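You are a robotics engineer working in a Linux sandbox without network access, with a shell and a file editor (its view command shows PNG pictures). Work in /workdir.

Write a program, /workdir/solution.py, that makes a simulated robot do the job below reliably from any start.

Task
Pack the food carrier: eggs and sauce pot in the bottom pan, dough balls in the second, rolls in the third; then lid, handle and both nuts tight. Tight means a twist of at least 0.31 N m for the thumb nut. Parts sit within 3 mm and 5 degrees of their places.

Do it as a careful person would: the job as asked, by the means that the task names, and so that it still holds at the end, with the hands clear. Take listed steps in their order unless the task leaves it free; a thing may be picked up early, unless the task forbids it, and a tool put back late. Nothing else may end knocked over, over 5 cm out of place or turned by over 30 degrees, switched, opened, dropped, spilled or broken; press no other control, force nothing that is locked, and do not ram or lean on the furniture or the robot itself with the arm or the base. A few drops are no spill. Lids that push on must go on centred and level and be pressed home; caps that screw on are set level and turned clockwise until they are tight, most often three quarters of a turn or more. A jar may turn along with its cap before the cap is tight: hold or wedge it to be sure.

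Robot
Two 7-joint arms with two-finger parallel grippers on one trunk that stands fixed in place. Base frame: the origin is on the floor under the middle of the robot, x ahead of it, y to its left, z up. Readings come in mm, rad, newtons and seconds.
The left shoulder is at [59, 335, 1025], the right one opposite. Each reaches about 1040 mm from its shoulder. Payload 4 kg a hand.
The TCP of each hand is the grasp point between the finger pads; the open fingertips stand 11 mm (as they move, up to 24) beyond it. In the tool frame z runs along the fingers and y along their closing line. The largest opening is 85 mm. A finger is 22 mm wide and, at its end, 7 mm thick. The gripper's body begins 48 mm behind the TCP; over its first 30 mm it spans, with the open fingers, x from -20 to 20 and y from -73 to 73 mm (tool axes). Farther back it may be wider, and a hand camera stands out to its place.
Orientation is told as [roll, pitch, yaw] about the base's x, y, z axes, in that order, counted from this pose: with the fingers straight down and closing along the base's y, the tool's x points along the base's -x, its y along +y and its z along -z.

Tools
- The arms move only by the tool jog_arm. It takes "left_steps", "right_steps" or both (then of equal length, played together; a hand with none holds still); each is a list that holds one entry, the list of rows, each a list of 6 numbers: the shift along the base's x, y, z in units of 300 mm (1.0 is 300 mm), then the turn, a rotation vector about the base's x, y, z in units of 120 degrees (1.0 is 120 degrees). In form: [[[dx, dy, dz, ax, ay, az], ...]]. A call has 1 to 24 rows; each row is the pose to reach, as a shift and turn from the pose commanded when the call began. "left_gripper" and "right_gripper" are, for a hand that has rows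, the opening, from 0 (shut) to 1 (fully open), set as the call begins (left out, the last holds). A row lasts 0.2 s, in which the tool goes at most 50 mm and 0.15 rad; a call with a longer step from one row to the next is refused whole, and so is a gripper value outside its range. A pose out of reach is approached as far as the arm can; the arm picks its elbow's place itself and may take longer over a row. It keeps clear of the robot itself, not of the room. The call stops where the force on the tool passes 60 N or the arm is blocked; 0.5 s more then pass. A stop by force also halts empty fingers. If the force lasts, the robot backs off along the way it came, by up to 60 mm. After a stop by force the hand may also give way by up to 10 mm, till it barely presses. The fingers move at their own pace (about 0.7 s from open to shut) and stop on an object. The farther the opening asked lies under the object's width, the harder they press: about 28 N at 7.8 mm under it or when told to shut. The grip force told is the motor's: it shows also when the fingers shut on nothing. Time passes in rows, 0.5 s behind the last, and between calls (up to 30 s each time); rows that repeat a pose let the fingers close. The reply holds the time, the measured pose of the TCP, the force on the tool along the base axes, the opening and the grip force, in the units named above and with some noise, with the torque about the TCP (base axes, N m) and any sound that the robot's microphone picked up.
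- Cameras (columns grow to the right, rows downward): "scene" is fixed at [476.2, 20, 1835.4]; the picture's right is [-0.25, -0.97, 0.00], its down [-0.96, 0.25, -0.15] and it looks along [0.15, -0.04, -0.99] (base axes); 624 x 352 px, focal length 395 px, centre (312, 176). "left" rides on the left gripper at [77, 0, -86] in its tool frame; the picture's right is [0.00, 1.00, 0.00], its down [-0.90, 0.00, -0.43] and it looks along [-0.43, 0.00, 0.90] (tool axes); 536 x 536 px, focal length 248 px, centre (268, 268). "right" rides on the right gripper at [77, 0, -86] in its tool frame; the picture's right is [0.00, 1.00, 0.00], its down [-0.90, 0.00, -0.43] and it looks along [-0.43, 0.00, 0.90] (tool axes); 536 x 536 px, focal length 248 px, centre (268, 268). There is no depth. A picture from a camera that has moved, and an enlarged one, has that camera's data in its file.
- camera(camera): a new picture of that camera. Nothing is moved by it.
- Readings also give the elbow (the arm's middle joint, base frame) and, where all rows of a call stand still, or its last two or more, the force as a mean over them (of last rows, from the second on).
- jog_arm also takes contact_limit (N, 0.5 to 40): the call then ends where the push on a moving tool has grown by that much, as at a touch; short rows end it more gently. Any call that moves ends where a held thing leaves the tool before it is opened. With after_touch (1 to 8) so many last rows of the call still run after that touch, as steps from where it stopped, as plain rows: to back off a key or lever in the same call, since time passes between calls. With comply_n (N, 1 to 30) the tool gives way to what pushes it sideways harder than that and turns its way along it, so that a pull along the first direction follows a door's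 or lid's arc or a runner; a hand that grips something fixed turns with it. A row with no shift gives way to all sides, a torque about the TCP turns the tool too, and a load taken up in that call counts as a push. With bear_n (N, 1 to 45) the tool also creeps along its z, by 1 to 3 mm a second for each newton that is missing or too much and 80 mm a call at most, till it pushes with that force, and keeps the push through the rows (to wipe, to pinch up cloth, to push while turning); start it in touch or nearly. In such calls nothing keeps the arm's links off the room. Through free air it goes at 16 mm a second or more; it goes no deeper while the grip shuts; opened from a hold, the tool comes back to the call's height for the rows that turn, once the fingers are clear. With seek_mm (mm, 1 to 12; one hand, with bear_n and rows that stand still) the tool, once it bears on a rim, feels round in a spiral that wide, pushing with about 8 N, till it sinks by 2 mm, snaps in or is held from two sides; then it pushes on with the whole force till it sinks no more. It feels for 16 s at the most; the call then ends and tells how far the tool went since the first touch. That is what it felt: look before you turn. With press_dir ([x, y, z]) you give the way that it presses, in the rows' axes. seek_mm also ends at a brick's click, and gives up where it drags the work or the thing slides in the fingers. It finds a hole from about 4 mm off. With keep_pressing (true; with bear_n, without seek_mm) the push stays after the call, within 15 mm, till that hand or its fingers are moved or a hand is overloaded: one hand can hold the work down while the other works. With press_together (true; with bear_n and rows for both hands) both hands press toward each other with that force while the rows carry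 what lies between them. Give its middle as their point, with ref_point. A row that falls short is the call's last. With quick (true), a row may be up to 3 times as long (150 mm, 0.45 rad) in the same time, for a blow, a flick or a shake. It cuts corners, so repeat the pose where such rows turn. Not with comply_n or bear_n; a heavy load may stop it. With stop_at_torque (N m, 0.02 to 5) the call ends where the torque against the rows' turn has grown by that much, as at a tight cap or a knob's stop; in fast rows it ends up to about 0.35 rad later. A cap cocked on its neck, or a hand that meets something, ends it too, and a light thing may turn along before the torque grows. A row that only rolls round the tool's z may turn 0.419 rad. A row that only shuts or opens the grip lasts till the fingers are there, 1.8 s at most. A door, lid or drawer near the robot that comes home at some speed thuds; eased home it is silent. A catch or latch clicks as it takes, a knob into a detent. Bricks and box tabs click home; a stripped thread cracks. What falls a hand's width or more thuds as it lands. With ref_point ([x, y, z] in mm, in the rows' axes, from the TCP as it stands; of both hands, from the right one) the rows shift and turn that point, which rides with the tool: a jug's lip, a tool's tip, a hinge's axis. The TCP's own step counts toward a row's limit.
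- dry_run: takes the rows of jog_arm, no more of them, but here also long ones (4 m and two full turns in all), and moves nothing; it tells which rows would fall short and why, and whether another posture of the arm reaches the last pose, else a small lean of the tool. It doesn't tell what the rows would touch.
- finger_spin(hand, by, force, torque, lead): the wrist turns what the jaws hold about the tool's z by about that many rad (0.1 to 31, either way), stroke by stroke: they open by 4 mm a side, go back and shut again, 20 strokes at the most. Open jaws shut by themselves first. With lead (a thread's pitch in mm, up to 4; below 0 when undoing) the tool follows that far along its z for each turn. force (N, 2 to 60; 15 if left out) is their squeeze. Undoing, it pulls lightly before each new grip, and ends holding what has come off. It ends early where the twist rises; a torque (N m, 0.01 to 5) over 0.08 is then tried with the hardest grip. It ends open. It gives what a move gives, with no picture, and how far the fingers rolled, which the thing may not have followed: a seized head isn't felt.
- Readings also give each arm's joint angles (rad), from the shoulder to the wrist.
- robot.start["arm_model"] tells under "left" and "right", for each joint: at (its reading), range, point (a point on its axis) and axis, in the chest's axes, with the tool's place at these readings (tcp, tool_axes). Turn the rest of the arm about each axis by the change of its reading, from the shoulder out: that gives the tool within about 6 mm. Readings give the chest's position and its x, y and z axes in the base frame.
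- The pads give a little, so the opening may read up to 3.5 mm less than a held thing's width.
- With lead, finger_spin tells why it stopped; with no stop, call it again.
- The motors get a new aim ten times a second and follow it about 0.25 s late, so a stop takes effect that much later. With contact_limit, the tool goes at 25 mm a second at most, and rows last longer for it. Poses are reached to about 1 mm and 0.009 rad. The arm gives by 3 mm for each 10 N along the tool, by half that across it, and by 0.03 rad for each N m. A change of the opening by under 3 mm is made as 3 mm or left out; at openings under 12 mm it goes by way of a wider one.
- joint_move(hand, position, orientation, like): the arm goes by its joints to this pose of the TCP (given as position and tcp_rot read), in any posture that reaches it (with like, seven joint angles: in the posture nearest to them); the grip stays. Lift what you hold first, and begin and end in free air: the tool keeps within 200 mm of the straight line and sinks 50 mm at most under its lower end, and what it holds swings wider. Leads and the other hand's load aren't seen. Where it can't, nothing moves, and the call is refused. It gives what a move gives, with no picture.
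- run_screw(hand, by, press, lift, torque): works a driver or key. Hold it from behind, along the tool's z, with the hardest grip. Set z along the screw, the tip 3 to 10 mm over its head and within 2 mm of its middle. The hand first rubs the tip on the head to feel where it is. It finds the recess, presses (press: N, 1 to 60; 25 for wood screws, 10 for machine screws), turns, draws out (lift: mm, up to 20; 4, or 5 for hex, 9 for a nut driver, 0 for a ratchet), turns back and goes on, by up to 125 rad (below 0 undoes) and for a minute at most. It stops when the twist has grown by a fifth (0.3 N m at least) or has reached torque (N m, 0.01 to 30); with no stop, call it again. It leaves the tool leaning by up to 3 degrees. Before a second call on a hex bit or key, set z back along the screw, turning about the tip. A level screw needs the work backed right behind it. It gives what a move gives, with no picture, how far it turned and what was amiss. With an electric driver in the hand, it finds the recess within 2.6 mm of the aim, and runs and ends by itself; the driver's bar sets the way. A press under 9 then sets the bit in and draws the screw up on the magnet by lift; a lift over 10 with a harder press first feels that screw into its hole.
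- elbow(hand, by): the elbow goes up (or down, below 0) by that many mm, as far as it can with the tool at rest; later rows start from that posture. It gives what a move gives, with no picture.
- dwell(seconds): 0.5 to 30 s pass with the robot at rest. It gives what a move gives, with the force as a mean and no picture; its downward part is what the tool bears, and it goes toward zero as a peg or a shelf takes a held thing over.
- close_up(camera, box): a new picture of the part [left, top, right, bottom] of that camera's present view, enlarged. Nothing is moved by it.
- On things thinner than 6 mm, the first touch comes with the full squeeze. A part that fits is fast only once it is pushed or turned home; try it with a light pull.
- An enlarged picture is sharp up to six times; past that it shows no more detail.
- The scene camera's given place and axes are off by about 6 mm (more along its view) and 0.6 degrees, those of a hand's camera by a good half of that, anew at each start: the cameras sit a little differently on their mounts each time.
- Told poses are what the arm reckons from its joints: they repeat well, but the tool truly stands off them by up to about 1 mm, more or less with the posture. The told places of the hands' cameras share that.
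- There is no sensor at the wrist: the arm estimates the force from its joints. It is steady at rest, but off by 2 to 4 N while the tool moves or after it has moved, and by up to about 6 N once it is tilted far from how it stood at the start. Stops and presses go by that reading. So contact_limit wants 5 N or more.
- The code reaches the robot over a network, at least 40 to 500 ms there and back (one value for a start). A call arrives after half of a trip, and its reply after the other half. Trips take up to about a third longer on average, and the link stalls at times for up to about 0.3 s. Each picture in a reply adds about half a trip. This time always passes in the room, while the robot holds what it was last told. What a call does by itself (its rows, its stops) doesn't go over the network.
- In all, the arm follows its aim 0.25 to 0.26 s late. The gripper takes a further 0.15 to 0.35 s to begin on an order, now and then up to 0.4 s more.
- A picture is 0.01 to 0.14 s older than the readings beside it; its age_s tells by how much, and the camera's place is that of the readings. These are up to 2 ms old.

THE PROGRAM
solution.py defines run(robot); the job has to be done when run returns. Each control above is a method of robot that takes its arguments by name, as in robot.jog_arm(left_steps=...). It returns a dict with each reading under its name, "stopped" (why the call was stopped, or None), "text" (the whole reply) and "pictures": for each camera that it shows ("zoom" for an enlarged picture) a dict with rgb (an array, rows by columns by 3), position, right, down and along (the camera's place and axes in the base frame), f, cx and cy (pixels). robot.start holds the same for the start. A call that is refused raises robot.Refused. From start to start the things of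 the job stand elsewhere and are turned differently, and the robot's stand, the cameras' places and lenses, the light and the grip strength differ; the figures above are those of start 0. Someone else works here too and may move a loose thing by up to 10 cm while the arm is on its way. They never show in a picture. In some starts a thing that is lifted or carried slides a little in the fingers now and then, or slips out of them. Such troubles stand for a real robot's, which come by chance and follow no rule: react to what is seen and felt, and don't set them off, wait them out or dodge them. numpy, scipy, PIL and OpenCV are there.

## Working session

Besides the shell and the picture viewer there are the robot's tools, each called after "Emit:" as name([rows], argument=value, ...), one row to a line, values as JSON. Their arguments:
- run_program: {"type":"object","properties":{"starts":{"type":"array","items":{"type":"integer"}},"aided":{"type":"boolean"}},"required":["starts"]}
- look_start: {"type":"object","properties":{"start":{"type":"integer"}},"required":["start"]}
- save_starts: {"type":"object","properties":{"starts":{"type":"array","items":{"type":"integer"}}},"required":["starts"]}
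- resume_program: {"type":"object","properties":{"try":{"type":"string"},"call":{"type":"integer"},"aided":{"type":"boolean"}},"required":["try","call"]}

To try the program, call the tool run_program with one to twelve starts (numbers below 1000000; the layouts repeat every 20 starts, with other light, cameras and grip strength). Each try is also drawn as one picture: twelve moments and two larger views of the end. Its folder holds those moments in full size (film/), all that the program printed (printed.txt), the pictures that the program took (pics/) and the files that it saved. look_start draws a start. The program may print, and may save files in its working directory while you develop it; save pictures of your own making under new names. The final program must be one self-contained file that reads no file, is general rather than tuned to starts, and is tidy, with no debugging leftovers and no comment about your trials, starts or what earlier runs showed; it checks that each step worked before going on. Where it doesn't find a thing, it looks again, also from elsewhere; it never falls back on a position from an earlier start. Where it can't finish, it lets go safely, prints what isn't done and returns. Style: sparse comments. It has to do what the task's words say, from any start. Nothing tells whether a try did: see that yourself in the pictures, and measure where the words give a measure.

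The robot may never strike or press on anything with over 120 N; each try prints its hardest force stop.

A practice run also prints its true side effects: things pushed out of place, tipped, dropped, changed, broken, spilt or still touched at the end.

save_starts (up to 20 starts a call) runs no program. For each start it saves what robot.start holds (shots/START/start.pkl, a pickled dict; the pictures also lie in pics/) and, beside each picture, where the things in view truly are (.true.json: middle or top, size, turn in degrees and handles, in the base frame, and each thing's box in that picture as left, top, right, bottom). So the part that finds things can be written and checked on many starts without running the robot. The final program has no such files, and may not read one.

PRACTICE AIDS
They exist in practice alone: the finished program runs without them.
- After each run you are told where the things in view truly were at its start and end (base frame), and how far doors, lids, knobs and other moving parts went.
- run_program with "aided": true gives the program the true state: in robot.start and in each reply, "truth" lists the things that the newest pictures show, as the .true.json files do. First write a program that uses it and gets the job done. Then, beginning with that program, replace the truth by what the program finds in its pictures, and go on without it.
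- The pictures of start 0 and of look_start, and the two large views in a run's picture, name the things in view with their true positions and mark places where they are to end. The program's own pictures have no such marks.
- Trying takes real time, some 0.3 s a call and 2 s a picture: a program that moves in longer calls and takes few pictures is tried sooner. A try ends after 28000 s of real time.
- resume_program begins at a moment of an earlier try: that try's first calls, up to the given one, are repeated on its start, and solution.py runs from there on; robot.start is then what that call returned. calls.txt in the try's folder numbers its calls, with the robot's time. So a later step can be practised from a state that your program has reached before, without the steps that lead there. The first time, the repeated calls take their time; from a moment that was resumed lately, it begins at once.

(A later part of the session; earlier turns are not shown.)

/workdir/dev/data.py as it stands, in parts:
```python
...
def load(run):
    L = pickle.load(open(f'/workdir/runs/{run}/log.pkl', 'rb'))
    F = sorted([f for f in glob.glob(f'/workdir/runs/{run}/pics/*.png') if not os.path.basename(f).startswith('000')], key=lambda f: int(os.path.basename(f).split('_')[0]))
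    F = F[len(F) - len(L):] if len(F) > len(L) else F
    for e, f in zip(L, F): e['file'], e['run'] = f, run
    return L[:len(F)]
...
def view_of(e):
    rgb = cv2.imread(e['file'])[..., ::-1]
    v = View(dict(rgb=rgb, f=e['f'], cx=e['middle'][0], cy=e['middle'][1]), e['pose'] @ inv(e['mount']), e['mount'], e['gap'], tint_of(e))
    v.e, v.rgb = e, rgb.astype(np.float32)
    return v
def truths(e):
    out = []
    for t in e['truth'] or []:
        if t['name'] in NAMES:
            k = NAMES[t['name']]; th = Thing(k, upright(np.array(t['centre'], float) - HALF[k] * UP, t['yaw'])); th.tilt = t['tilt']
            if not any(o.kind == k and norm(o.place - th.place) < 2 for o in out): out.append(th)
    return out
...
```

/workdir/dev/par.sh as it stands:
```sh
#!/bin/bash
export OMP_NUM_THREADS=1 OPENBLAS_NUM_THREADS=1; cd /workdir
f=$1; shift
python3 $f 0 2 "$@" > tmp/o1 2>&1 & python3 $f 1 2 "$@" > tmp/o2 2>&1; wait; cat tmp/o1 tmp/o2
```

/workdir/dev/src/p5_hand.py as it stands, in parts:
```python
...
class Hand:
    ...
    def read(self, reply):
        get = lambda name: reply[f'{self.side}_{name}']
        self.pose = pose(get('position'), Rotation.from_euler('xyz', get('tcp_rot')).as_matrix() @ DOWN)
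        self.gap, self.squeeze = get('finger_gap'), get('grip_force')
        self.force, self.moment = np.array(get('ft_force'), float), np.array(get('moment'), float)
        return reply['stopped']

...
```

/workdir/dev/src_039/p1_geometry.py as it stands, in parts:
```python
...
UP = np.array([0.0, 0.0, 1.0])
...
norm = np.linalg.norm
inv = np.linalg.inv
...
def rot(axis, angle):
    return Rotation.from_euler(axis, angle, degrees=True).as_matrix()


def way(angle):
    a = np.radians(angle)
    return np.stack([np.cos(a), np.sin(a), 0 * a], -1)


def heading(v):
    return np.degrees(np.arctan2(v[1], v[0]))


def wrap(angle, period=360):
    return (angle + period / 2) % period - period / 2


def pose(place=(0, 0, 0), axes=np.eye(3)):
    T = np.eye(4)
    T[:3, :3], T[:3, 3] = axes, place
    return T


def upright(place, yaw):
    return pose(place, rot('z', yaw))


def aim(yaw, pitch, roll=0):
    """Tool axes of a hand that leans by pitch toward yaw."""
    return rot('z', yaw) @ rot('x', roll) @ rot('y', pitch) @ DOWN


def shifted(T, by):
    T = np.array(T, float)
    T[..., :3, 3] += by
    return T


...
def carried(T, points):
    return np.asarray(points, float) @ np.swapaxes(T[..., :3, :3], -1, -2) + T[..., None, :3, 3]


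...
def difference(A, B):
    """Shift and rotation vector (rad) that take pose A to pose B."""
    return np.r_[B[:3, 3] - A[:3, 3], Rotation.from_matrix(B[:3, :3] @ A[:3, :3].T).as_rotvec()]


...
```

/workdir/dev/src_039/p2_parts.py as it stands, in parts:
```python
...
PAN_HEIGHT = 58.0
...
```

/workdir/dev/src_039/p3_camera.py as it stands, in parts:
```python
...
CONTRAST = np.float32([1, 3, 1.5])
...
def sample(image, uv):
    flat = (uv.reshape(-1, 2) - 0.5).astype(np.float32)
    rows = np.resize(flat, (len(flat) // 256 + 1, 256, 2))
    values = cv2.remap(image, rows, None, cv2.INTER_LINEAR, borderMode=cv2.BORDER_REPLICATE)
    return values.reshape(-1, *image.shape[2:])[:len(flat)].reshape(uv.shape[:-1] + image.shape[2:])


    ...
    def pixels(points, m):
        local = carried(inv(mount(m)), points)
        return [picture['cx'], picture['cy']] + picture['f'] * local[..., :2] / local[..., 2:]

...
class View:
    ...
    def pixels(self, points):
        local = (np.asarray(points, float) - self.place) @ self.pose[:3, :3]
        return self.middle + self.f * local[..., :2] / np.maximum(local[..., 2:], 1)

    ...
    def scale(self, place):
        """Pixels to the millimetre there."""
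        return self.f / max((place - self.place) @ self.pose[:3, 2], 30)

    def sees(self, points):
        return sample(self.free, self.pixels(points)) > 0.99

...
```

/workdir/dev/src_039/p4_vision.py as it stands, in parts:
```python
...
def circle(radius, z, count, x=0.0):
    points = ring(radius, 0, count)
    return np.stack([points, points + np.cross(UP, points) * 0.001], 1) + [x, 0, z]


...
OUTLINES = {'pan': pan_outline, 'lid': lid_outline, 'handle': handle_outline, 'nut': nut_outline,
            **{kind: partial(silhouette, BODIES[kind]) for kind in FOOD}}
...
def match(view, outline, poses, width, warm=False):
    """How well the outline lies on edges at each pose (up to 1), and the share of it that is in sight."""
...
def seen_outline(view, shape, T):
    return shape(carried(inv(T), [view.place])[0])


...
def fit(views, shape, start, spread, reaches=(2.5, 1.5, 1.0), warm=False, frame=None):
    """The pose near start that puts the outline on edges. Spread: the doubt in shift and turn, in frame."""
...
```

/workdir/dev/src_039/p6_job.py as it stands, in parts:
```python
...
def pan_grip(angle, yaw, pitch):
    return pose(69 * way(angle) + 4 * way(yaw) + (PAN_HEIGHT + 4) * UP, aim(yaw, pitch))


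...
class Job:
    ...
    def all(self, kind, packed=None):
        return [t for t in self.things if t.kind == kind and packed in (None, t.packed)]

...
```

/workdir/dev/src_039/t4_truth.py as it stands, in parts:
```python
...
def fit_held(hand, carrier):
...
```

View /workdir/tmp/a.png

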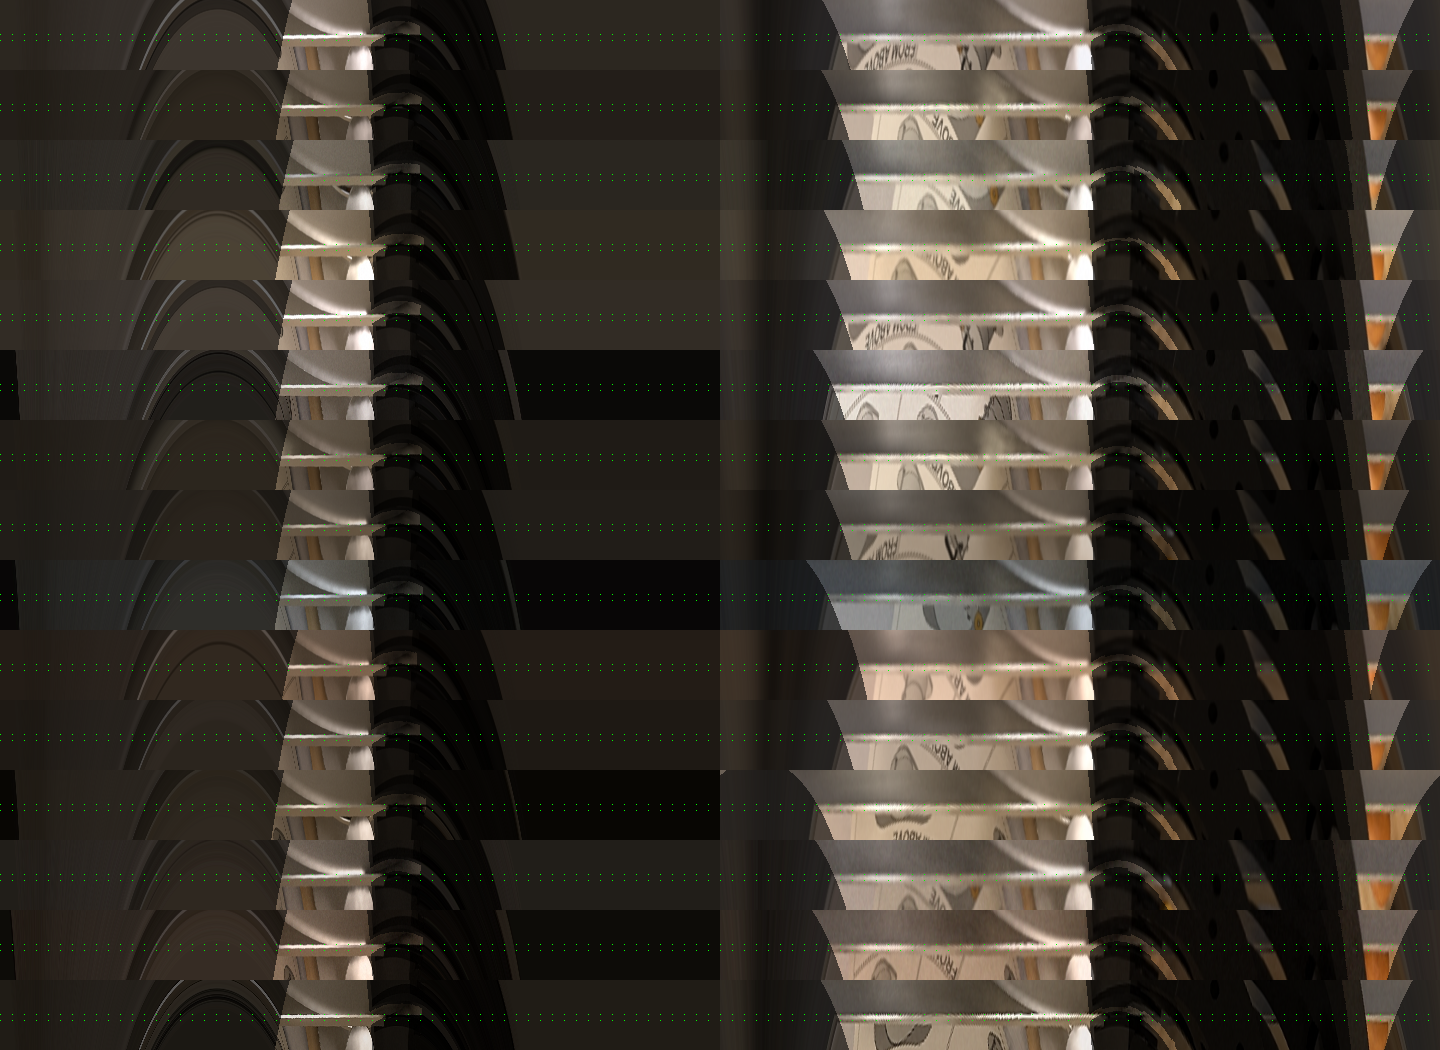

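```bash
cd /workdir; cat > tmp/h4.py <<'EOF'
exec(open('/workdir/dev/data.py').read())
runs=[os.path.basename(d) for p in ('025','027','033','040') for d in sorted(glob.glob(f'/workdir/runs/{p}_*'))]
R=np.arange(66,74,0.1); acc={0:[],1:[]}; fl=[]
for run in runs:
    L=load(run)
    for i,e in enumerate(L):
        if e['load']=='pan' and e['tag'].endswith('thread_on/see_load') and not e['zoom'] and '214' not in run:
            V=[view_of(f) for f in L[i-1:i+1]]; held=e['tool']@inv(e['grip'])
            T=fit_held(V,'pan',held,e['tool'])
            for k,v in enumerate(V):
                A=np.radians(np.arange(0,360,1))
                P=np.stack([R[:,None]*np.cos(A),R[:,None]*np.sin(A),np.full((len(R),len(A)),58.)],-1)
                P=carried(T,P.reshape(-1,3)); im=sample(v.tones,v.pixels(P)).reshape(len(R),len(A),3)*CONTRAST
                ok=v.sees(P).reshape(len(R),len(A)).all(0)
                g=norm(np.gradient(im[:,ok],axis=0),axis=-1).mean(1)*10
                acc[k].append(g)
            break
for k in acc:
    G=np.array(acc[k]); print(k,[(round(r,1),round(float(g),2)) for r,g in zip(R[::2],G.mean(0)[::2])])
    print('  outer peak',np.sort(R[R>70.2][G[:,R>70.2].argmax(1)]).round(1))
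    print('  inner peak',np.sort(R[R<69.3][G[:,R<69.3].argmax(1)]).round(1))
EOF
python3 tmp/h4.py | sed 's/np.float64//g'
```

```text
0 [((66.0), 0.17), ((66.2), 0.17), ((66.4), 0.18), ((66.6), 0.19), ((66.8), 0.21), ((67.0), 0.22), ((67.2), 0.24), ((67.4), 0.26), ((67.6), 0.29), ((67.8), 0.31), ((68.0), 0.33), ((68.2), 0.33), ((68.4), 0.33), ((68.6), 0.59), ((68.8), 1.58), ((69.0), 1.15), ((69.2), 0.36), ((69.4), 1.03), ((69.6), 1.25), ((69.8), 0.49), ((70.0), 0.13), ((70.2), 0.07), ((70.4), 0.06), ((70.6), 0.07), ((70.8), 0.14), ((71.0), 0.53), ((71.2), 0.87), ((71.4), 0.49), ((71.6), 0.3), ((71.8), 0.27), ((72.0), 0.26), ((72.2), 0.24), ((72.4), 0.22), ((72.6), 0.2), ((72.8), 0.19), ((73.0), 0.17), ((73.2), 0.15), ((73.4), 0.14), ((73.6), 0.13), ((73.8), 0.13)]
  outer peak [71.1 71.1 71.1 71.1 71.1 71.1 71.1 71.1 71.1 71.2 71.2 71.2 71.2 71.2 71.2 71.2 71.2 71.2 71.2 71.2 71.2 71.2 71.2 71.2 71.3 71.3 71.3 71.3 71.3]
  inner peak [68.7 68.8 68.8 68.8 68.8 68.8 68.8 68.8 68.8 68.8 68.8 68.8 68.9 68.9 68.9 68.9 68.9 68.9 68.9 68.9 68.9 68.9 68.9 68.9 68.9 68.9 68.9 68.9 68.9]
1 [((66.0), 0.07), ((66.2), 0.08), ((66.4), 0.08), ((66.6), 0.08), ((66.8), 0.09), ((67.0), 0.1), ((67.2), 0.1), ((67.4), 0.11), ((67.6), 0.12), ((67.8), 0.13), ((68.0), 0.17), ((68.2), 0.25), ((68.4), 0.38), ((68.6), 0.49), ((68.8), 0.52), ((69.0), 0.44), ((69.2), 0.3), ((69.4), 0.23), ((69.6), 0.26), ((69.8), 0.29), ((70.0), 0.27), ((70.2), 0.22), ((70.4), 0.2), ((70.6), 0.21), ((70.8), 0.23), ((71.0), 0.24), ((71.2), 0.22), ((71.4), 0.19), ((71.6), 0.15), ((71.8), 0.12), ((72.0), 0.11), ((72.2), 0.1), ((72.4), 0.1), ((72.6), 0.1), ((72.8), 0.1), ((73.0), 0.1), ((73.2), 0.09), ((73.4), 0.09), ((73.6), 0.09), ((73.8), 0.09)]
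  outer peak [70.3 70.3 70.3 70.3 70.3 70.8 70.8 70.9 70.9 70.9 70.9 70.9 70.9 70.9 71.  71.  71.  71.  71.  71.  71.  71.  71.1 71.1 71.1 71.1 71.2 71.2 71.3]
  inner peak [68.7 68.7 68.7 68.7 68.7 68.7 68.7 68.7 68.7 68.7 68.7 68.7 68.8 68.8 68.8 68.8 68.8 68.8 68.8 68.8 68.8 68.8 68.8 68.8 68.8 68.8 68.8 69.  69.3]
```

```bash
cd /workdir; cat > tmp/h5.py <<'EOF'
exec(open('/workdir/dev/data.py').read())
def d6(A,B): return difference(A,B)*[1,1,1,57.3,57.3,57.3]
runs=[os.path.basename(d) for p in ('025','027','033','040') for d in sorted(glob.glob(f'/workdir/runs/{p}_*'))]
base=pan_outline
def variant(radii):
    def f(eye):
        o=base(eye)
        return o if eye[2] > PAN_HEIGHT + 195 else np.vstack([o]+[circle(r,PAN_HEIGHT,96) for r in radii])
    return f
base_fit_held=fit_held
def fh2(views, kind, held, tool):
    shape, view = OUTLINES[kind], views[-1]
    moves = np.array(list(product(range(-6, 7, 2), range(-6, 7, 3), range(-12, 13, 2))))
    slips = np.array([tool @ pose((x, 0, z), rot('y', angle)) @ inv(tool) @ held for x, z, angle in moves])
    scores = match(view, seen_outline(view, shape, held), slips, 1.2 * view.scale(held[:3, 3]))[0]
    starts = [slips[(scores - 0.004 * norm(moves, axis=1)).argmax()]]
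    starts += [upright(tool[:3, 3], turn) @ shifted(held, -tool[:3, 3]) for turn in (-1, 0, 1)]
    spread=(3, 0.4, 3, 1, 2, 1.5)
    score=lambda T: np.mean([match(v, seen_outline(v, shape, T), T, v.zoom ** 0.5)[0] for v in views])
    fits = [fit(views, shape, T, spread, (2.5, 1.5, 1, 0.7), frame=tool) for T in starts]
    best=max(fits,key=score)
    fits=[best]+[fit(views, shape, tool @ pose((0,0,0), rot('x', a)) @ inv(tool) @ best, spread, (1, 0.7,0.7), frame=tool) for a in (-1.5,1.5)]
    return max(fits,key=score)
VAR={'base':([],base_fit_held),'outer':([71.2],base_fit_held),'outer+tilt':([71.2],fh2)}
out=[]
for run in runs[int(sys.argv[1])::int(sys.argv[2])]:
    L=load(run); cnt=0
    for i,e in enumerate(L):
        if e['load']=='pan' and e['tag'].endswith('see_load') and not e['zoom'] and e['truth']:
            held=e['tool']@inv(e['grip'])
            tr=min([t for t in truths(e) if t.kind=='pan'],key=lambda t:norm(t.place-held[:3,3]),default=None)
            if tr is None or norm(tr.place-held[:3,3])>15: continue
            cnt+=1
            if cnt>14: break
            V=[view_of(f) for f in L[i-1:i+1]]
            row=dict(run=run,n=e['n'],tilt=tr.tilt)
            for name,(radii,fh) in VAR.items():
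                OUTLINES['pan']=variant(radii)
                try: T=fh(V,'pan',held,e['tool'])
                except Trouble: row[name]=None; continue
                c=carried(T,[(0,0,29)])[0]-(tr.place+29*UP)
                row[name]=np.r_[c,wrap(heading(T[:3,0])-tr.yaw,180),np.degrees(np.arccos(T[2,2]))-tr.tilt,np.mean([match(v, seen_outline(v, OUTLINES['pan'], T), T, v.zoom ** 0.5)[0] for v in V])]
            out.append(row)
pickle.dump(out,open(f'/workdir/tmp/h5_{sys.argv[1]}.pkl','wb'))
EOF
cat > tmp/h5r.py <<'EOF'
import pickle,numpy as np,collections
np.set_printoptions(suppress=True,precision=2,linewidth=200)
O=sum([pickle.load(open(f'/workdir/tmp/h5_{i}.pkl','rb')) for i in (0,1)],[])
for k in [k for k in O[0] if k not in('run','n','tilt')]:
    E=np.array([r[k] for r in O if r[k] is not None]); print(k,len(E),len(O),'mean',E.mean(0),'sd',E.std(0),'minq',E[:,5].min())
    print('   bad',[(r['run'][-8:],r['n']) for r in O if r[k] is not None and (abs(r[k][4])>1.1 or abs(r[k][2]-E[:,2].mean())>1.8)])
EOF
time dev/par.sh tmp/h5.py; python3 tmp/h5r.py
```

```text
base 328 328 mean [ 0.36 -0.06 -0.74 -0.11  0.    0.79] sd [0.54 0.57 0.68 0.3  0.53 0.08] minq 0.5600461269024796
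   bad [('start213', 176), ('start213', 179), ('start213', 182), ('start213', 185), ('start213', 191), ('start213', 194), ('start213', 197), ('_start48', 100), ('start201', 85), ('start201', 183), ('start214', 89), ('start214', 92), ('start214', 95), ('start214', 98), ('start214', 104), ('start214', 107), ('start214', 110), ('start214', 113)]
outer 328 328 mean [ 0.02 -0.07 -0.98 -0.38  0.35  0.68] sd [0.94 0.57 0.74 0.69 0.73 0.06] minq 0.5278059518602789
   bad [('5_start1', 175), ('_start33', 176), ('_start70', 77), ('start202', 93), ('_start33', 208), ('start206', 83), ('start206', 173), ('start208', 191), ('start210', 77), ('start210', 168), ('start211', 103), ('start211', 199), ('start213', 77), ('start213', 179), ('start213', 182), ('start213', 194), ('start213', 197), ('start215', 77), ('start215', 184), ('start217', 89), ('start217', 195), ('_start27', 77), ('_start27', 170), ('_start48', 103), ('5_start6', 77), ('5_start6', 190), ('start201', 183), ('start203', 167), ('_start70', 103), ('start205', 85), ('start205', 186), ('start207', 77), ('start207', 171), ('_start33', 83), ('start212', 77), ('start212', 169), ('start214', 98), ('start216', 203), ('start218', 90), ('start218', 192)]
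outer+tilt 328 328 mean [ 0.04 -0.03 -1.16 -0.36  0.39  0.68] sd [0.92 0.57 0.78 0.67 0.73 0.06] minq 0.5278059518602789
   bad [('5_start1', 175), ('_start33', 176), ('_start70', 77), ('start202', 93), ('_start33', 208), ('start204', 187), ('start204', 190), ('start206', 83), ('start206', 173), ('start208', 91), ('start210', 77), ('start210', 168), ('start211', 103), ('start211', 199), ('start213', 77), ('start213', 182), ('start213', 194), ('start213', 197), ('start215', 77), ('start215', 184), ('start217', 89), ('start217', 195), ('_start27', 77), ('_start27', 170), ('_start48', 103), ('5_start6', 77), ('5_start6', 190), ('5_start9', 187), ('start201', 183), ('start203', 167), ('_start70', 103), ('start205', 85), ('start205', 186), ('start207', 77), ('start207', 171), ('start209', 180), ('start212', 77), ('start212', 169), ('start214', 98), ('start216', 99), ('start216', 115), ('start216', 203), ('start218', 90), ('start218', 192)]
real	1m31.218s
user	2m56.734s
sys	0m1.626s
```

```bash
cd /workdir; cat > tmp/h6.py <<'EOF'
exec(open('/workdir/dev/data.py').read())
runs=[os.path.basename(d) for p in ('025','027','033','040') for d in sorted(glob.glob(f'/workdir/runs/{p}_*'))]
for run in runs:
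    L=pickle.load(open(f'/workdir/runs/{run}/log.pkl','rb')); g0=None; s=''
    for i,e in enumerate(L):
        if e['load']!='pan': g0=None
        elif g0 is None: g0=e['grip']; done=False
        elif e['tag'].endswith('thread_on/see_load') and not done:
            g=e['grip']; done=True
            d=difference(np.eye(4), inv(g)@g0)*[1,1,1,57.3,57.3,57.3]
            s+=f"  r {norm(g[:2,3]):.1f} z {g[2,3]:.1f} ytilt {np.degrees(np.arcsin(g[2,1])):5.2f} pitch {np.degrees(np.arccos(-g[2,2])):.1f} yawoff {wrap(heading(g[:3,1])-heading(g[:3,3]),180):5.1f} (nom {wrap(heading(g0[:3,1])-heading(g0[:3,3]),180):.1f}) d{d.round(1)}\n"
    print(run[-8:],s,end='')
EOF
python3 tmp/h6.py | cut -c1-130 | head -64
```

```text
5_start1   r 67.4 z 62.0 ytilt -0.76 pitch 25.5 yawoff  -5.5 (nom -3.3) d[-0.4 -1.7 -0.2  0.4  0.5 -2.5]
  r 67.5 z 61.8 ytilt -0.70 pitch 25.5 yawoff  -5.5 (nom -3.3) d[-0.  -1.6 -0.2  0.3  0.5 -2.2]
_start27   r 68.3 z 62.0 ytilt  0.29 pitch 25.8 yawoff  -5.7 (nom -3.3) d[-0.  -0.8 -0.   1.3  0.2 -1.9]
  r 67.5 z 61.6 ytilt -0.87 pitch 25.8 yawoff  -5.4 (nom -3.3) d[ 0.8 -1.7 -0.1 -0.2  0.2 -1.6]
_start33   r 67.5 z 61.8 ytilt -0.67 pitch 25.6 yawoff  -5.2 (nom -3.3) d[-0.5 -1.5 -0.5  0.4  0.4 -2.3]
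  r 67.5 z 61.8 ytilt -0.56 pitch 25.2 yawoff  -5.2 (nom -3.3) d[-0.4 -1.6 -0.4  0.4  0.8 -2.2]
_start48   r 68.7 z 59.0 ytilt  0.56 pitch 26.8 yawoff  -5.9 (nom -3.3) d[ 1.4 -0.4 -2.7  1.6 -0.8 -2. ]
  r 67.5 z 62.3 ytilt -1.16 pitch 25.2 yawoff  -5.3 (nom -3.3) d[-1.  -1.5 -0.1  0.1  0.8 -2.9]
_start54   r 67.6 z 61.7 ytilt -0.98 pitch 25.8 yawoff  -5.4 (nom -3.3) d[ 0.2 -1.6 -0.2 -0.1  0.2 -2.1]
  r 67.7 z 61.9 ytilt -1.12 pitch 25.7 yawoff  -5.5 (nom -3.3) d[ 0.7 -1.5  0.3 -0.4  0.3 -1.8]
5_start6   r 67.7 z 62.6 ytilt -0.65 pitch 26.0 yawoff  -5.6 (nom -3.3) d[ 0.2 -1.4  0.8  0.2 -0.  -1.8]
  r 67.5 z 61.2 ytilt -0.79 pitch 25.5 yawoff  -5.3 (nom -3.3) d[ 0.5 -1.7 -0.7  0.1  0.5 -1.9]
_start70   r 67.5 z 62.5 ytilt -0.96 pitch 25.5 yawoff  -5.5 (nom -3.3) d[-0.5 -1.6  0.3  0.1  0.5 -2.5]
  r 67.8 z 62.0 ytilt -0.92 pitch 25.9 yawoff  -5.5 (nom -3.3) d[-0.4 -1.3 -0.1  0.2  0.1 -2.5]
5_start9   r 68.2 z 60.6 ytilt -0.80 pitch 25.8 yawoff  -5.1 (nom -3.3) d[ 0.5 -0.9 -1.3  0.1  0.2 -2. ]
  r 67.6 z 62.4 ytilt -0.93 pitch 25.7 yawoff  -5.4 (nom -3.3) d[-0.7 -1.4  0.2  0.2  0.3 -2.6]
7_start1   r 67.7 z 62.1 ytilt -0.60 pitch 25.6 yawoff  -5.4 (nom -3.3) d[ 0.1 -1.4  0.2  0.3  0.4 -1.9]
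  r 68.0 z 61.2 ytilt -0.58 pitch 25.5 yawoff  -5.5 (nom -3.3) d[ 0.3 -1.1 -0.7  0.4  0.5 -2.1]
start201   r 67.7 z 61.6 ytilt -0.59 pitch 25.9 yawoff  -5.3 (nom -3.3) d[ 0.  -1.4 -0.5  0.4  0.1 -2.1]
  r 67.4 z 61.2 ytilt -0.70 pitch 26.1 yawoff  -5.3 (nom -3.3) d[ 0.5 -1.7 -0.6  0.1 -0.1 -1.8]
start202   r 67.9 z 61.3 ytilt -0.56 pitch 25.7 yawoff  -5.3 (nom -3.3) d[ 0.4 -1.3 -0.6  0.3  0.3 -1.8]
  r 67.8 z 61.0 ytilt -0.51 pitch 25.5 yawoff  -5.1 (nom -3.3) d[-0.2 -1.3 -1.2  0.5  0.5 -2.2]
start203   r 67.9 z 62.0 ytilt -0.64 pitch 26.3 yawoff  -5.4 (nom -3.3) d[-0.  -1.2  0.   0.3 -0.3 -2.1]
  r 67.9 z 66.2 ytilt -0.69 pitch 26.4 yawoff  -6.0 (nom -3.3) d[-1.3 -1.2  4.1  0.3 -0.4 -2.2]
_start33   r 67.7 z 62.1 ytilt -0.47 pitch 26.3 yawoff  -5.2 (nom -3.3) d[-0.2 -1.5 -0.   0.4 -0.3 -2. ]
  r 67.7 z 61.4 ytilt -0.65 pitch 25.6 yawoff  -5.2 (nom -3.3) d[-0.3 -1.4 -0.9  0.4  0.4 -2.4]
_start70   r 67.8 z 61.4 ytilt -0.84 pitch 25.4 yawoff  -5.6 (nom -3.3) d[ 0.  -1.3 -0.6  0.3  0.6 -2.5]
  r 67.9 z 61.6 ytilt -1.02 pitch 25.7 yawoff  -5.7 (nom -3.3) d[ 0.3 -1.2 -0.3  0.   0.3 -2.4]
start204   r 67.7 z 62.4 ytilt -1.12 pitch 25.7 yawoff  -5.6 (nom -3.3) d[ 0.  -1.5  0.5 -0.2  0.3 -2.2]
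  r 67.6 z 61.7 ytilt -1.02 pitch 26.0 yawoff  -5.4 (nom -3.3) d[-0.4 -1.4 -0.6  0.2 -0.1 -2.7]
start205   r 67.6 z 61.5 ytilt -0.80 pitch 25.5 yawoff  -5.6 (nom -3.3) d[ 0.5 -1.6 -0.4  0.1  0.5 -2.1]
  r 67.7 z 62.2 ytilt -0.82 pitch 26.1 yawoff  -5.8 (nom -3.3) d[ 0.1 -1.5  0.3  0.2 -0.1 -2.3]
start206   r 67.6 z 62.3 ytilt -0.89 pitch 25.5 yawoff  -5.1 (nom -3.3) d[-0.6 -1.5  0.   0.1  0.5 -2.3]
  r 67.7 z 61.8 ytilt -0.63 pitch 25.4 yawoff  -5.4 (nom -3.3) d[ 0.1 -1.4 -0.1  0.3  0.6 -2. ]
start207   r 67.7 z 62.0 ytilt -0.95 pitch 25.7 yawoff  -5.6 (nom -3.3) d[ 0.2 -1.4  0.2 -0.   0.3 -2.2]
  r 67.7 z 62.5 ytilt -0.92 pitch 25.6 yawoff  -5.6 (nom -3.3) d[-0.3 -1.4  0.4  0.1  0.4 -2.4]
start208   r 67.5 z 61.0 ytilt -0.78 pitch 26.0 yawoff  -5.5 (nom -3.3) d[ 0.9 -1.6 -0.7 -0.   0.  -1.8]
  r 67.9 z 61.3 ytilt -0.74 pitch 25.6 yawoff  -5.2 (nom -3.3) d[ 0.3 -1.2 -0.7  0.1  0.4 -1.9]
start209   r 67.6 z 62.2 ytilt -0.83 pitch 25.8 yawoff  -5.4 (nom -3.3) d[-0.4 -1.5  0.1  0.2  0.2 -2.4]
  r 67.7 z 61.3 ytilt -0.83 pitch 26.0 yawoff  -5.7 (nom -3.3) d[ 0.8 -1.5 -0.3  0.   0.  -2. ]
start210   r 67.5 z 61.9 ytilt -0.73 pitch 25.7 yawoff  -5.4 (nom -3.3) d[ 0.1 -1.6 -0.1  0.2  0.3 -2. ]
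  r 67.6 z 62.5 ytilt -0.76 pitch 25.9 yawoff  -5.4 (nom -3.3) d[ 0.1 -1.5  0.6  0.1  0.1 -1.9]
_start33   r 67.5 z 62.3 ytilt -0.48 pitch 25.7 yawoff  -5.2 (nom -3.3) d[ 0.  -1.6  0.4  0.3  0.3 -1.6]
  r 67.7 z 61.9 ytilt -0.42 pitch 25.5 yawoff  -5.6 (nom -3.3) d[ 0.5 -1.4  0.1  0.4  0.5 -1.7]
start211   r 68.0 z 62.7 ytilt -0.79 pitch 26.0 yawoff  -5.5 (nom -3.3) d[ 0.3 -1.2  0.9 -0.  -0.  -1.7]
  r 68.2 z 63.7 ytilt -0.39 pitch 25.3 yawoff  -5.6 (nom -3.3) d[ 1.6 -1.1  2.6 -0.3  0.7 -0.2]
start212   r 67.8 z 61.9 ytilt -0.85 pitch 25.7 yawoff  -5.6 (nom -3.3) d[ 0.  -1.3 -0.   0.2  0.3 -2.3]
  r 68.0 z 64.6 ytilt -0.75 pitch 23.8 yawoff  -5.5 (nom -3.3) d[-0.6 -1.1  2.6  0.   2.2 -1.8]
start213   r 67.6 z 62.5 ytilt -0.64 pitch 25.7 yawoff  -5.4 (nom -3.3) d[-0.4 -1.5  0.4  0.3  0.3 -2.2]
  r 69.1 z 58.2 ytilt  1.58 pitch 26.5 yawoff  -5.3 (nom -3.3) d[ 1.5  0.1 -3.5  2.4 -0.5 -1.2]
start214   r 69.1 z 58.7 ytilt  1.16 pitch 26.8 yawoff  -5.4 (nom -3.3) d[ 1.4  0.1 -2.9  2.  -0.7 -1.4]
  r 68.8 z 58.6 ytilt  1.16 pitch 27.0 yawoff  -5.5 (nom -3.3) d[ 1.3 -0.2 -3.1  2.1 -1.  -1.6]
  r 69.1 z 57.6 ytilt  1.32 pitch 26.5 yawoff  -5.2 (nom -3.3) d[ 1.6  0.2 -4.1  2.1 -0.4 -1.3]
start215   r 67.5 z 62.8 ytilt -0.85 pitch 26.0 yawoff  -5.3 (nom -3.3) d[-0.9 -1.6  0.5  0.2 -0.  -2.5]
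  r 67.4 z 61.9 ytilt -0.72 pitch 25.9 yawoff  -5.6 (nom -3.3) d[ 0.1 -1.7 -0.1  0.3  0.1 -2.2]
start216   r 67.4 z 61.3 ytilt -0.99 pitch 26.2 yawoff  -5.1 (nom -3.3) d[ 0.1 -1.7 -0.7 -0.1 -0.2 -2.1]
  r 67.4 z 62.1 ytilt -0.89 pitch 26.0 yawoff  -5.2 (nom -3.3) d[-0.4 -1.7 -0.   0.1  0.  -2.3]
start217   r 67.4 z 61.5 ytilt -1.02 pitch 26.0 yawoff  -5.4 (nom -3.3) d[-0.5 -1.6 -0.8  0.3  0.  -2.8]
  r 68.1 z 64.4 ytilt -0.69 pitch 23.6 yawoff  -5.8 (nom -3.3) d[ 0.5 -1.1  2.8 -0.2  2.4 -1.3]
start218   r 67.8 z 60.6 ytilt -0.50 pitch 25.2 yawoff  -5.1 (nom -3.3) d[-0.1 -1.3 -1.6  0.5  0.8 -2.3]
  r 67.5 z 61.4 ytilt -0.67 pitch 25.6 yawoff  -5.3 (nom -3.3) d[ 0.  -1.6 -0.6  0.3  0.4 -2.1]
```

```bash
cd /workdir; cat > tmp/h5.py <<'EOF'
exec(open('/workdir/dev/data.py').read())
runs=[os.path.basename(d) for p in ('025','027','033','040') for d in sorted(glob.glob(f'/workdir/runs/{p}_*'))]
base=pan_outline
def variant(radii):
    def f(eye):
        o=base(eye)
        return o if eye[2] > PAN_HEIGHT + 195 else np.vstack([o]+[circle(r,PAN_HEIGHT,96) for r in radii])
    return f
def fh(views, held, tool, radii, spread, reaches, turns):
    shape, view = variant(radii), views[-1]
    moves = np.array(list(product(range(-6, 7, 2), range(-6, 7, 3), range(-12, 13, 2))))
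    slips = np.array([tool @ pose((x, 0, z), rot('y', angle)) @ inv(tool) @ held for x, z, angle in moves])
    scores = match(view, seen_outline(view, shape, held), slips, 1.2 * view.scale(held[:3, 3]))[0]
    starts = [slips[(scores - 0.004 * norm(moves, axis=1)).argmax()]]
    starts += [upright(tool[:3, 3], turn) @ shifted(held, -tool[:3, 3]) for turn in turns]
    score=lambda T: np.mean([match(v, seen_outline(v, shape, T), T, v.zoom ** 0.5)[0] for v in views])
    fits = [fit(views, shape, T, spread, reaches, frame=tool) for T in starts]
    T=max(fits,key=score); return T,score(T)
S=(3, 0.4, 3, 1, 2, 1.5); S2=(3,0.15,3,0.4,2,0.7); R=(2.5,1.5,1,.7); R2=(1.5,1,1,.7)
VAR={'base':(0,[],S,R,(-1,0,1)),'nom':(1,[],S,R,(-1,0,1)),'nom tight':(1,[],S2,R,(-1,0,1)),'nom outer':(1,[71.2],S,R2,(-1,0,1)),'nom tight outer':(1,[71.2],S2,R2,(-1,0,1))}
def renom(g):
    yaw=heading(g[:3,1])-90; pitch=np.degrees(np.arccos(-g[2,2])); p=g[:3,3]-4*way(yaw); angle=heading(p)
    assert norm(pan_grip(angle,yaw,pitch)-g)<1e-3,(pan_grip(angle,yaw,pitch),g)
    g2=pose(67.4*way(angle)+6.4*way(yaw)+62*UP,aim(yaw,pitch))
    # same place on the wall as before
    return upright((0,0,0),heading(g[:3,3])-heading(g2[:3,3]))@g2
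out=[]
for run in runs[int(sys.argv[1])::int(sys.argv[2])]:
    L=load(run); G=None
    for i,e in enumerate(L):
        if e['load']!='pan': G=None; continue
        if G is None: G={k:(renom(e['grip']) if v[0] else e['grip']) for k,v in VAR.items()}; cnt=0
        if e['tag'].endswith('see_load') and not e['zoom'] and e['truth']:
            cnt+=1
            if cnt>9: continue
            held=e['tool']@inv(e['grip'])
            tr=min([t for t in truths(e) if t.kind=='pan'],key=lambda t:norm(t.place-held[:3,3]),default=None)
            V=[view_of(f) for f in L[i-1:i+1]]
            row=dict(run=run,n=e['n'])
            for name,v in VAR.items():
                T,q=fh(V,e['tool']@inv(G[name]),e['tool'],*v[1:]); G[name]=g=inv(T)@e['tool']
                if tr is None or norm(tr.place-held[:3,3])>15: continue
                c=carried(T,[(0,0,29)])[0]-(tr.place+29*UP)
                row[name]=np.r_[c,wrap(heading(T[:3,0])-tr.yaw,180),np.degrees(np.arccos(T[2,2]))-tr.tilt,q,norm(g[:2,3]),np.degrees(np.arcsin(g[2,1]))]
            if len(row)>2: out.append(row)
pickle.dump(out,open(f'/workdir/tmp/h5_{sys.argv[1]}.pkl','wb'))
EOF
time dev/par.sh tmp/h5.py; python3 tmp/h5r.py
```

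```text
base 343 343 mean [ 0.36 -0.06 -0.71 -0.09 -0.04  0.79 67.81 -0.53] sd [0.53 0.56 0.67 0.3  0.6  0.08 0.46 0.65] minq 0.5557926684881822
   bad [('start213', 176), ('start213', 179), ('start213', 182), ('start213', 185), ('start213', 191), ('start213', 194), ('start213', 197), ('start213', 200), ('_start48', 100), ('start201', 85), ('start201', 183), ('start214', 89), ('start214', 92), ('start214', 95), ('start214', 98), ('start214', 104), ('start214', 107), ('start214', 110), ('start214', 113), ('start214', 223), ('start214', 226), ('start214', 229), ('start214', 232), ('start214', 236), ('start214', 239), ('start214', 242), ('start214', 245), ('start214', 343), ('start214', 349)]
nom 343 343 mean [ 0.38 -0.02 -0.84 -0.09  0.16  0.79 67.74 -0.62] sd [0.52 0.57 0.78 0.32 0.49 0.08 0.39 0.55] minq 0.5630766174268096
   bad [('_start70', 77), ('_start70', 167), ('_start70', 171), ('_start70', 173), ('start204', 77), ('start204', 83), ('start208', 83), ('start208', 85), ('start208', 88), ('start208', 91), ('start208', 94), ('start208', 185), ('start208', 188), ('start208', 191), ('start213', 179), ('start213', 182), ('start213', 185), ('start213', 191), ('start213', 194), ('start213', 200), ('_start27', 176), ('_start27', 179), ('start201', 85), ('start201', 174), ('start201', 183), ('start203', 77), ('start203', 83), ('_start70', 221), ('start214', 89)]
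nom tight 343 343 mean [ 0.35 -0.02 -0.77 -0.11  0.19  0.79 67.67 -0.73] sd [0.51 0.57 0.68 0.29 0.35 0.08 0.22 0.3 ] minq 0.5523976188201332
   bad [('_start70', 167), ('start208', 83), ('start208', 85), ('start208', 88), ('start208', 91), ('start208', 94), ('start201', 85), ('start201', 174), ('start201', 183), ('start203', 77)]
nom outer 343 343 mean [ 0.36  0.11 -1.53 -0.07  0.26  0.68 67.76 -0.38] sd [0.53 0.57 0.88 0.29 0.63 0.05 0.27 0.57] minq 0.517753133963895
   bad [('_start33', 90), ('_start33', 93), ('_start54', 189), ('_start70', 83), ('_start70', 86), ('start202', 195), ('start202', 197), ('start202', 203), ('_start33', 208), ('_start33', 210), ('_start33', 216), ('_start33', 219), ('start204', 180), ('start206', 179), ('start208', 88), ('start208', 91), ('start217', 89), ('start217', 95), ('start217', 98), ('5_start6', 196), ('5_start9', 88), ('5_start9', 91), ('5_start9', 94), ('5_start9', 184), ('5_start9', 187), ('start201', 85), ('start201', 174), ('start203', 83), ('_start70', 103), ('start207', 83), ('start207', 86), ('start209', 83), ('start209', 180), ('start209', 183), ('_start33', 185), ('_start33', 187), ('_start33', 193), ('_start33', 196), ('start212', 175), ('start214', 349), ('start216', 215), ('start216', 218), ('start218', 96), ('start218', 192)]
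nom tight outer 343 343 mean [ 0.33  0.11 -1.5  -0.08  0.26  0.68 67.76 -0.36] sd [0.55 0.57 0.83 0.3  0.65 0.05 0.23 0.57] minq 0.5185072117778947
   bad [('_start33', 90), ('_start33', 93), ('_start70', 83), ('_start70', 86), ('start202', 99), ('start202', 102), ('start202', 105), ('start202', 189), ('start202', 191), ('start202', 195), ('start202', 197), ('start202', 203), ('start202', 206), ('_start33', 208), ('_start33', 210), ('_start33', 216), ('_start33', 219), ('start204', 180), ('start206', 179), ('start208', 91), ('start217', 89), ('5_start6', 196), ('5_start9', 88), ('5_start9', 91), ('5_start9', 94), ('5_start9', 184), ('5_start9', 187), ('start201', 85), ('start201', 174), ('start203', 83), ('_start70', 103), ('start207', 83), ('start207', 86), ('start209', 83), ('start209', 86), ('start209', 180), ('_start33', 185), ('_start33', 187), ('_start33', 193), ('_start33', 196), ('start216', 208), ('start216', 218), ('start218', 96), ('start218', 102), ('start218', 192)]
real	1m48.446s
user	3m23.004s
sys	0m1.547s
```

```bash
cd /workdir; cat > tmp/h5s.py <<'EOF'
import pickle,numpy as np,sys
np.set_printoptions(suppress=True,precision=2,linewidth=200)
O=sum([pickle.load(open(f'/workdir/tmp/h5_{i}.pkl','rb')) for i in (0,1)],[])
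for r in O:
    if any(r['run'].endswith(s) for s in sys.argv[2:]) and r['n']<190: print(r['run'],r['n'],r['base'][:6],r[sys.argv[1]])
EOF
python3 tmp/h5s.py 'nom tight' 208 201 203
```

```text
033_start208 77 [ 0.51  0.06  0.1   0.11 -0.31  0.8 ] [ 0.59  0.32 -1.02  0.24 -0.09  0.81 68.08  0.6 ]
033_start208 83 [ 0.3   0.5  -0.45 -0.45  0.29  0.81] [ 0.59  0.59 -1.32 -0.11  1.5   0.8  68.36  0.95]
033_start208 85 [ 0.27  0.36 -0.58 -0.43  0.43  0.82] [ 0.79  0.51 -2.01  0.03  1.3   0.81 68.51  0.93]
033_start208 88 [ 0.35  0.65 -0.22  0.13  0.15  0.82] [ 0.73  0.71 -1.11  0.56  1.86  0.81 68.63  0.9 ]
033_start208 91 [ 0.72  0.5  -0.27  0.05  0.17  0.81] [ 1.21  0.66 -1.61  0.52  1.79  0.8  68.8   0.89]
033_start208 94 [ 0.6   0.16 -1.15  0.37  0.43  0.62] [ 1.18  0.24 -2.49  0.84  1.51  0.61 68.83  0.69]
033_start208 172 [ 0.43 -0.2  -0.28 -0.02 -0.68  0.79] [ 0.42 -0.02 -0.62 -0.12 -0.18  0.78 67.66 -0.63]
033_start208 177 [ 0.38  0.3  -0.51 -0.21 -0.24  0.79] [ 0.33  0.33 -0.54 -0.26 -0.09  0.78 67.77 -0.83]
033_start208 179 [ 0.3   0.35 -0.24 -0.21 -0.43  0.8 ] [ 0.44  0.38 -0.55 -0.13 -0.16  0.79 67.79 -0.77]
033_start208 185 [ 0.58  0.44 -0.41 -0.13  0.27  0.8 ] [ 0.62  0.47 -0.55 -0.11  0.41  0.79 67.88 -0.78]
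033_start208 188 [ 0.12  0.51 -0.82 -0.24  0.18  0.79] [ 0.18  0.49 -0.85 -0.19  0.14  0.8  67.68 -0.65]
027_start201 85 [-0.12 -0.07 -2.59 -0.24 -0.58  0.85] [ 0.29  0.2  -3.71 -0.05  0.46  0.82 68.08 -0.48]
027_start201 89 [ 0.58 -0.02 -2.36 -0.1   0.36  0.85] [ 0.62 -0.04 -2.38 -0.07  0.31  0.84 67.82 -0.55]
027_start201 92 [-0.03  0.56 -2.3  -0.15  0.42  0.86] [ 0.02  0.55 -2.33 -0.11  0.39  0.86 67.66 -0.62]
027_start201 95 [ 0.05 -0.06 -1.97  0.01  0.58  0.6 ] [ 0.04 -0.07 -1.95 -0.01  0.56  0.6  67.57 -0.8 ]
027_start201 174 [ 0.15  0.51 -1.97 -0.56 -0.59  0.84] [ 0.46  0.84 -3.24 -0.34 -0.57  0.81 68.13  0.36]
027_start201 180 [ 0.74 -0.18 -2.07 -0.3   0.24  0.83] [ 0.8  -0.22 -1.98 -0.23  0.23  0.83 67.67 -0.44]
027_start201 183 [-0.05 -0.03 -2.79 -0.34 -0.36  0.81] [-0.08  0.   -2.75 -0.35 -0.36  0.81 67.94 -0.62]
027_start201 186 [ 0.48  0.   -1.71 -0.19 -0.01  0.68] [ 0.67 -0.23 -1.97  0.04 -0.01  0.67 67.67 -0.73]
027_start203 77 [ 0.14  0.44 -1.27  0.05 -0.29  0.86] [ 0.61  0.67 -2.64  0.37 -0.05  0.83 67.85 -0.49]
027_start203 83 [-0.45 -0.32 -1.97  0.05  0.24  0.87] [-0.45 -0.31 -1.99  0.04  0.23  0.86 67.91 -0.66]
027_start203 86 [-0.62 -0.39 -1.68 -0.05  0.26  0.86] [-0.66 -0.37 -1.65 -0.09  0.25  0.86 67.98 -0.73]
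027_start203 89 [-0.07 -0.28 -1.46  0.22  0.11  0.66] [-0.01 -0.34 -1.49  0.25  0.15  0.66 67.71 -0.73]
027_start203 167 [ 0.81 -0.13 -1.49 -0.1  -0.23  0.83] [ 0.75 -0.08 -1.44 -0.16 -0.19  0.83 67.88 -0.65]
027_start203 172 [ 0.54  0.03 -1.9  -0.08  0.24  0.85] [ 0.55  0.02 -1.93 -0.04  0.23  0.85 67.88 -0.71]
027_start203 175 [-0.37 -0.47 -1.75 -0.13  0.27  0.86] [-0.39 -0.47 -1.74 -0.15  0.25  0.86 67.77 -0.62]
027_start203 178 [-0.53  0.11 -1.23  0.04  0.36  0.68] [-0.47  0.05 -1.25  0.08  0.24  0.68 67.46 -0.86]
```

```bash
cd /workdir; python3 - <<'EOF'
s=open('tmp/h5.py').read()
a=s.index("VAR={"); b=s.index("\n",a)
s=s[:a]+"VAR={'base':(0,[],S,R,(-1,0,1)),'roll':(1,[],S,R,(-1,0,1)),'roll tight':(1,[],S2,R,(-1,0,1)),'roll tight short':(1,[],S2,R2,(-1,0,1)),'roll short':(1,[],S,R2,(-1,0,1))}"+s[b:]
s=s.replace("g2=pose(67.4*way(angle)+6.4*way(yaw)+62*UP,aim(yaw,pitch))","g2=pose(67.3*way(angle)+6.4*way(yaw)+62*UP,aim(yaw,pitch,-0.8)); assert g2[2,1]<0; assert wrap(angle-yaw)<0,(angle,yaw)")
open('tmp/h5.py','w').write(s)
EOF
time dev/par.sh tmp/h5.py; python3 tmp/h5r.py
```

```text
base 343 343 mean [ 0.36 -0.06 -0.71 -0.09 -0.04  0.79 67.81 -0.53] sd [0.53 0.56 0.67 0.3  0.6  0.08 0.46 0.65] minq 0.5557926684881822
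   bad [('start213', 176), ('start213', 179), ('start213', 182), ('start213', 185), ('start213', 191), ('start213', 194), ('start213', 197), ('start213', 200), ('_start48', 100), ('start201', 85), ('start201', 183), ('start214', 89), ('start214', 92), ('start214', 95), ('start214', 98), ('start214', 104), ('start214', 107), ('start214', 110), ('start214', 113), ('start214', 223), ('start214', 226), ('start214', 229), ('start214', 232), ('start214', 236), ('start214', 239), ('start214', 242), ('start214', 245), ('start214', 343), ('start214', 349)]
roll 343 343 mean [ 0.33 -0.03 -0.73 -0.13  0.18  0.79 67.65 -0.77] sd [0.51 0.57 0.63 0.28 0.33 0.08 0.27 0.3 ] minq 0.5639124471348331
   bad [('start208', 185), ('start208', 188), ('start208', 191), ('start201', 85), ('start201', 183)]
roll tight 343 343 mean [ 0.33 -0.03 -0.72 -0.13  0.17  0.79 67.63 -0.79] sd [0.5  0.56 0.62 0.28 0.29 0.08 0.18 0.2 ] minq 0.5530519179140954
   bad [('start201', 85), ('start201', 183)]
roll tight short 343 343 mean [ 0.34 -0.02 -0.73 -0.12  0.19  0.79 67.62 -0.8 ] sd [0.52 0.57 0.6  0.3  0.3  0.08 0.18 0.2 ] minq 0.5514141560687986
   bad [('start201', 85), ('start201', 183)]
roll short 343 343 mean [ 0.34 -0.02 -0.74 -0.12  0.18  0.8  67.64 -0.77] sd [0.53 0.57 0.62 0.3  0.32 0.08 0.27 0.3 ] minq 0.5666599386909447
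   bad [('start208', 185), ('start208', 188), ('start208', 191), ('start201', 85), ('start201', 183)]
real	1m37.804s
user	3m2.369s
sys	0m1.014s
```

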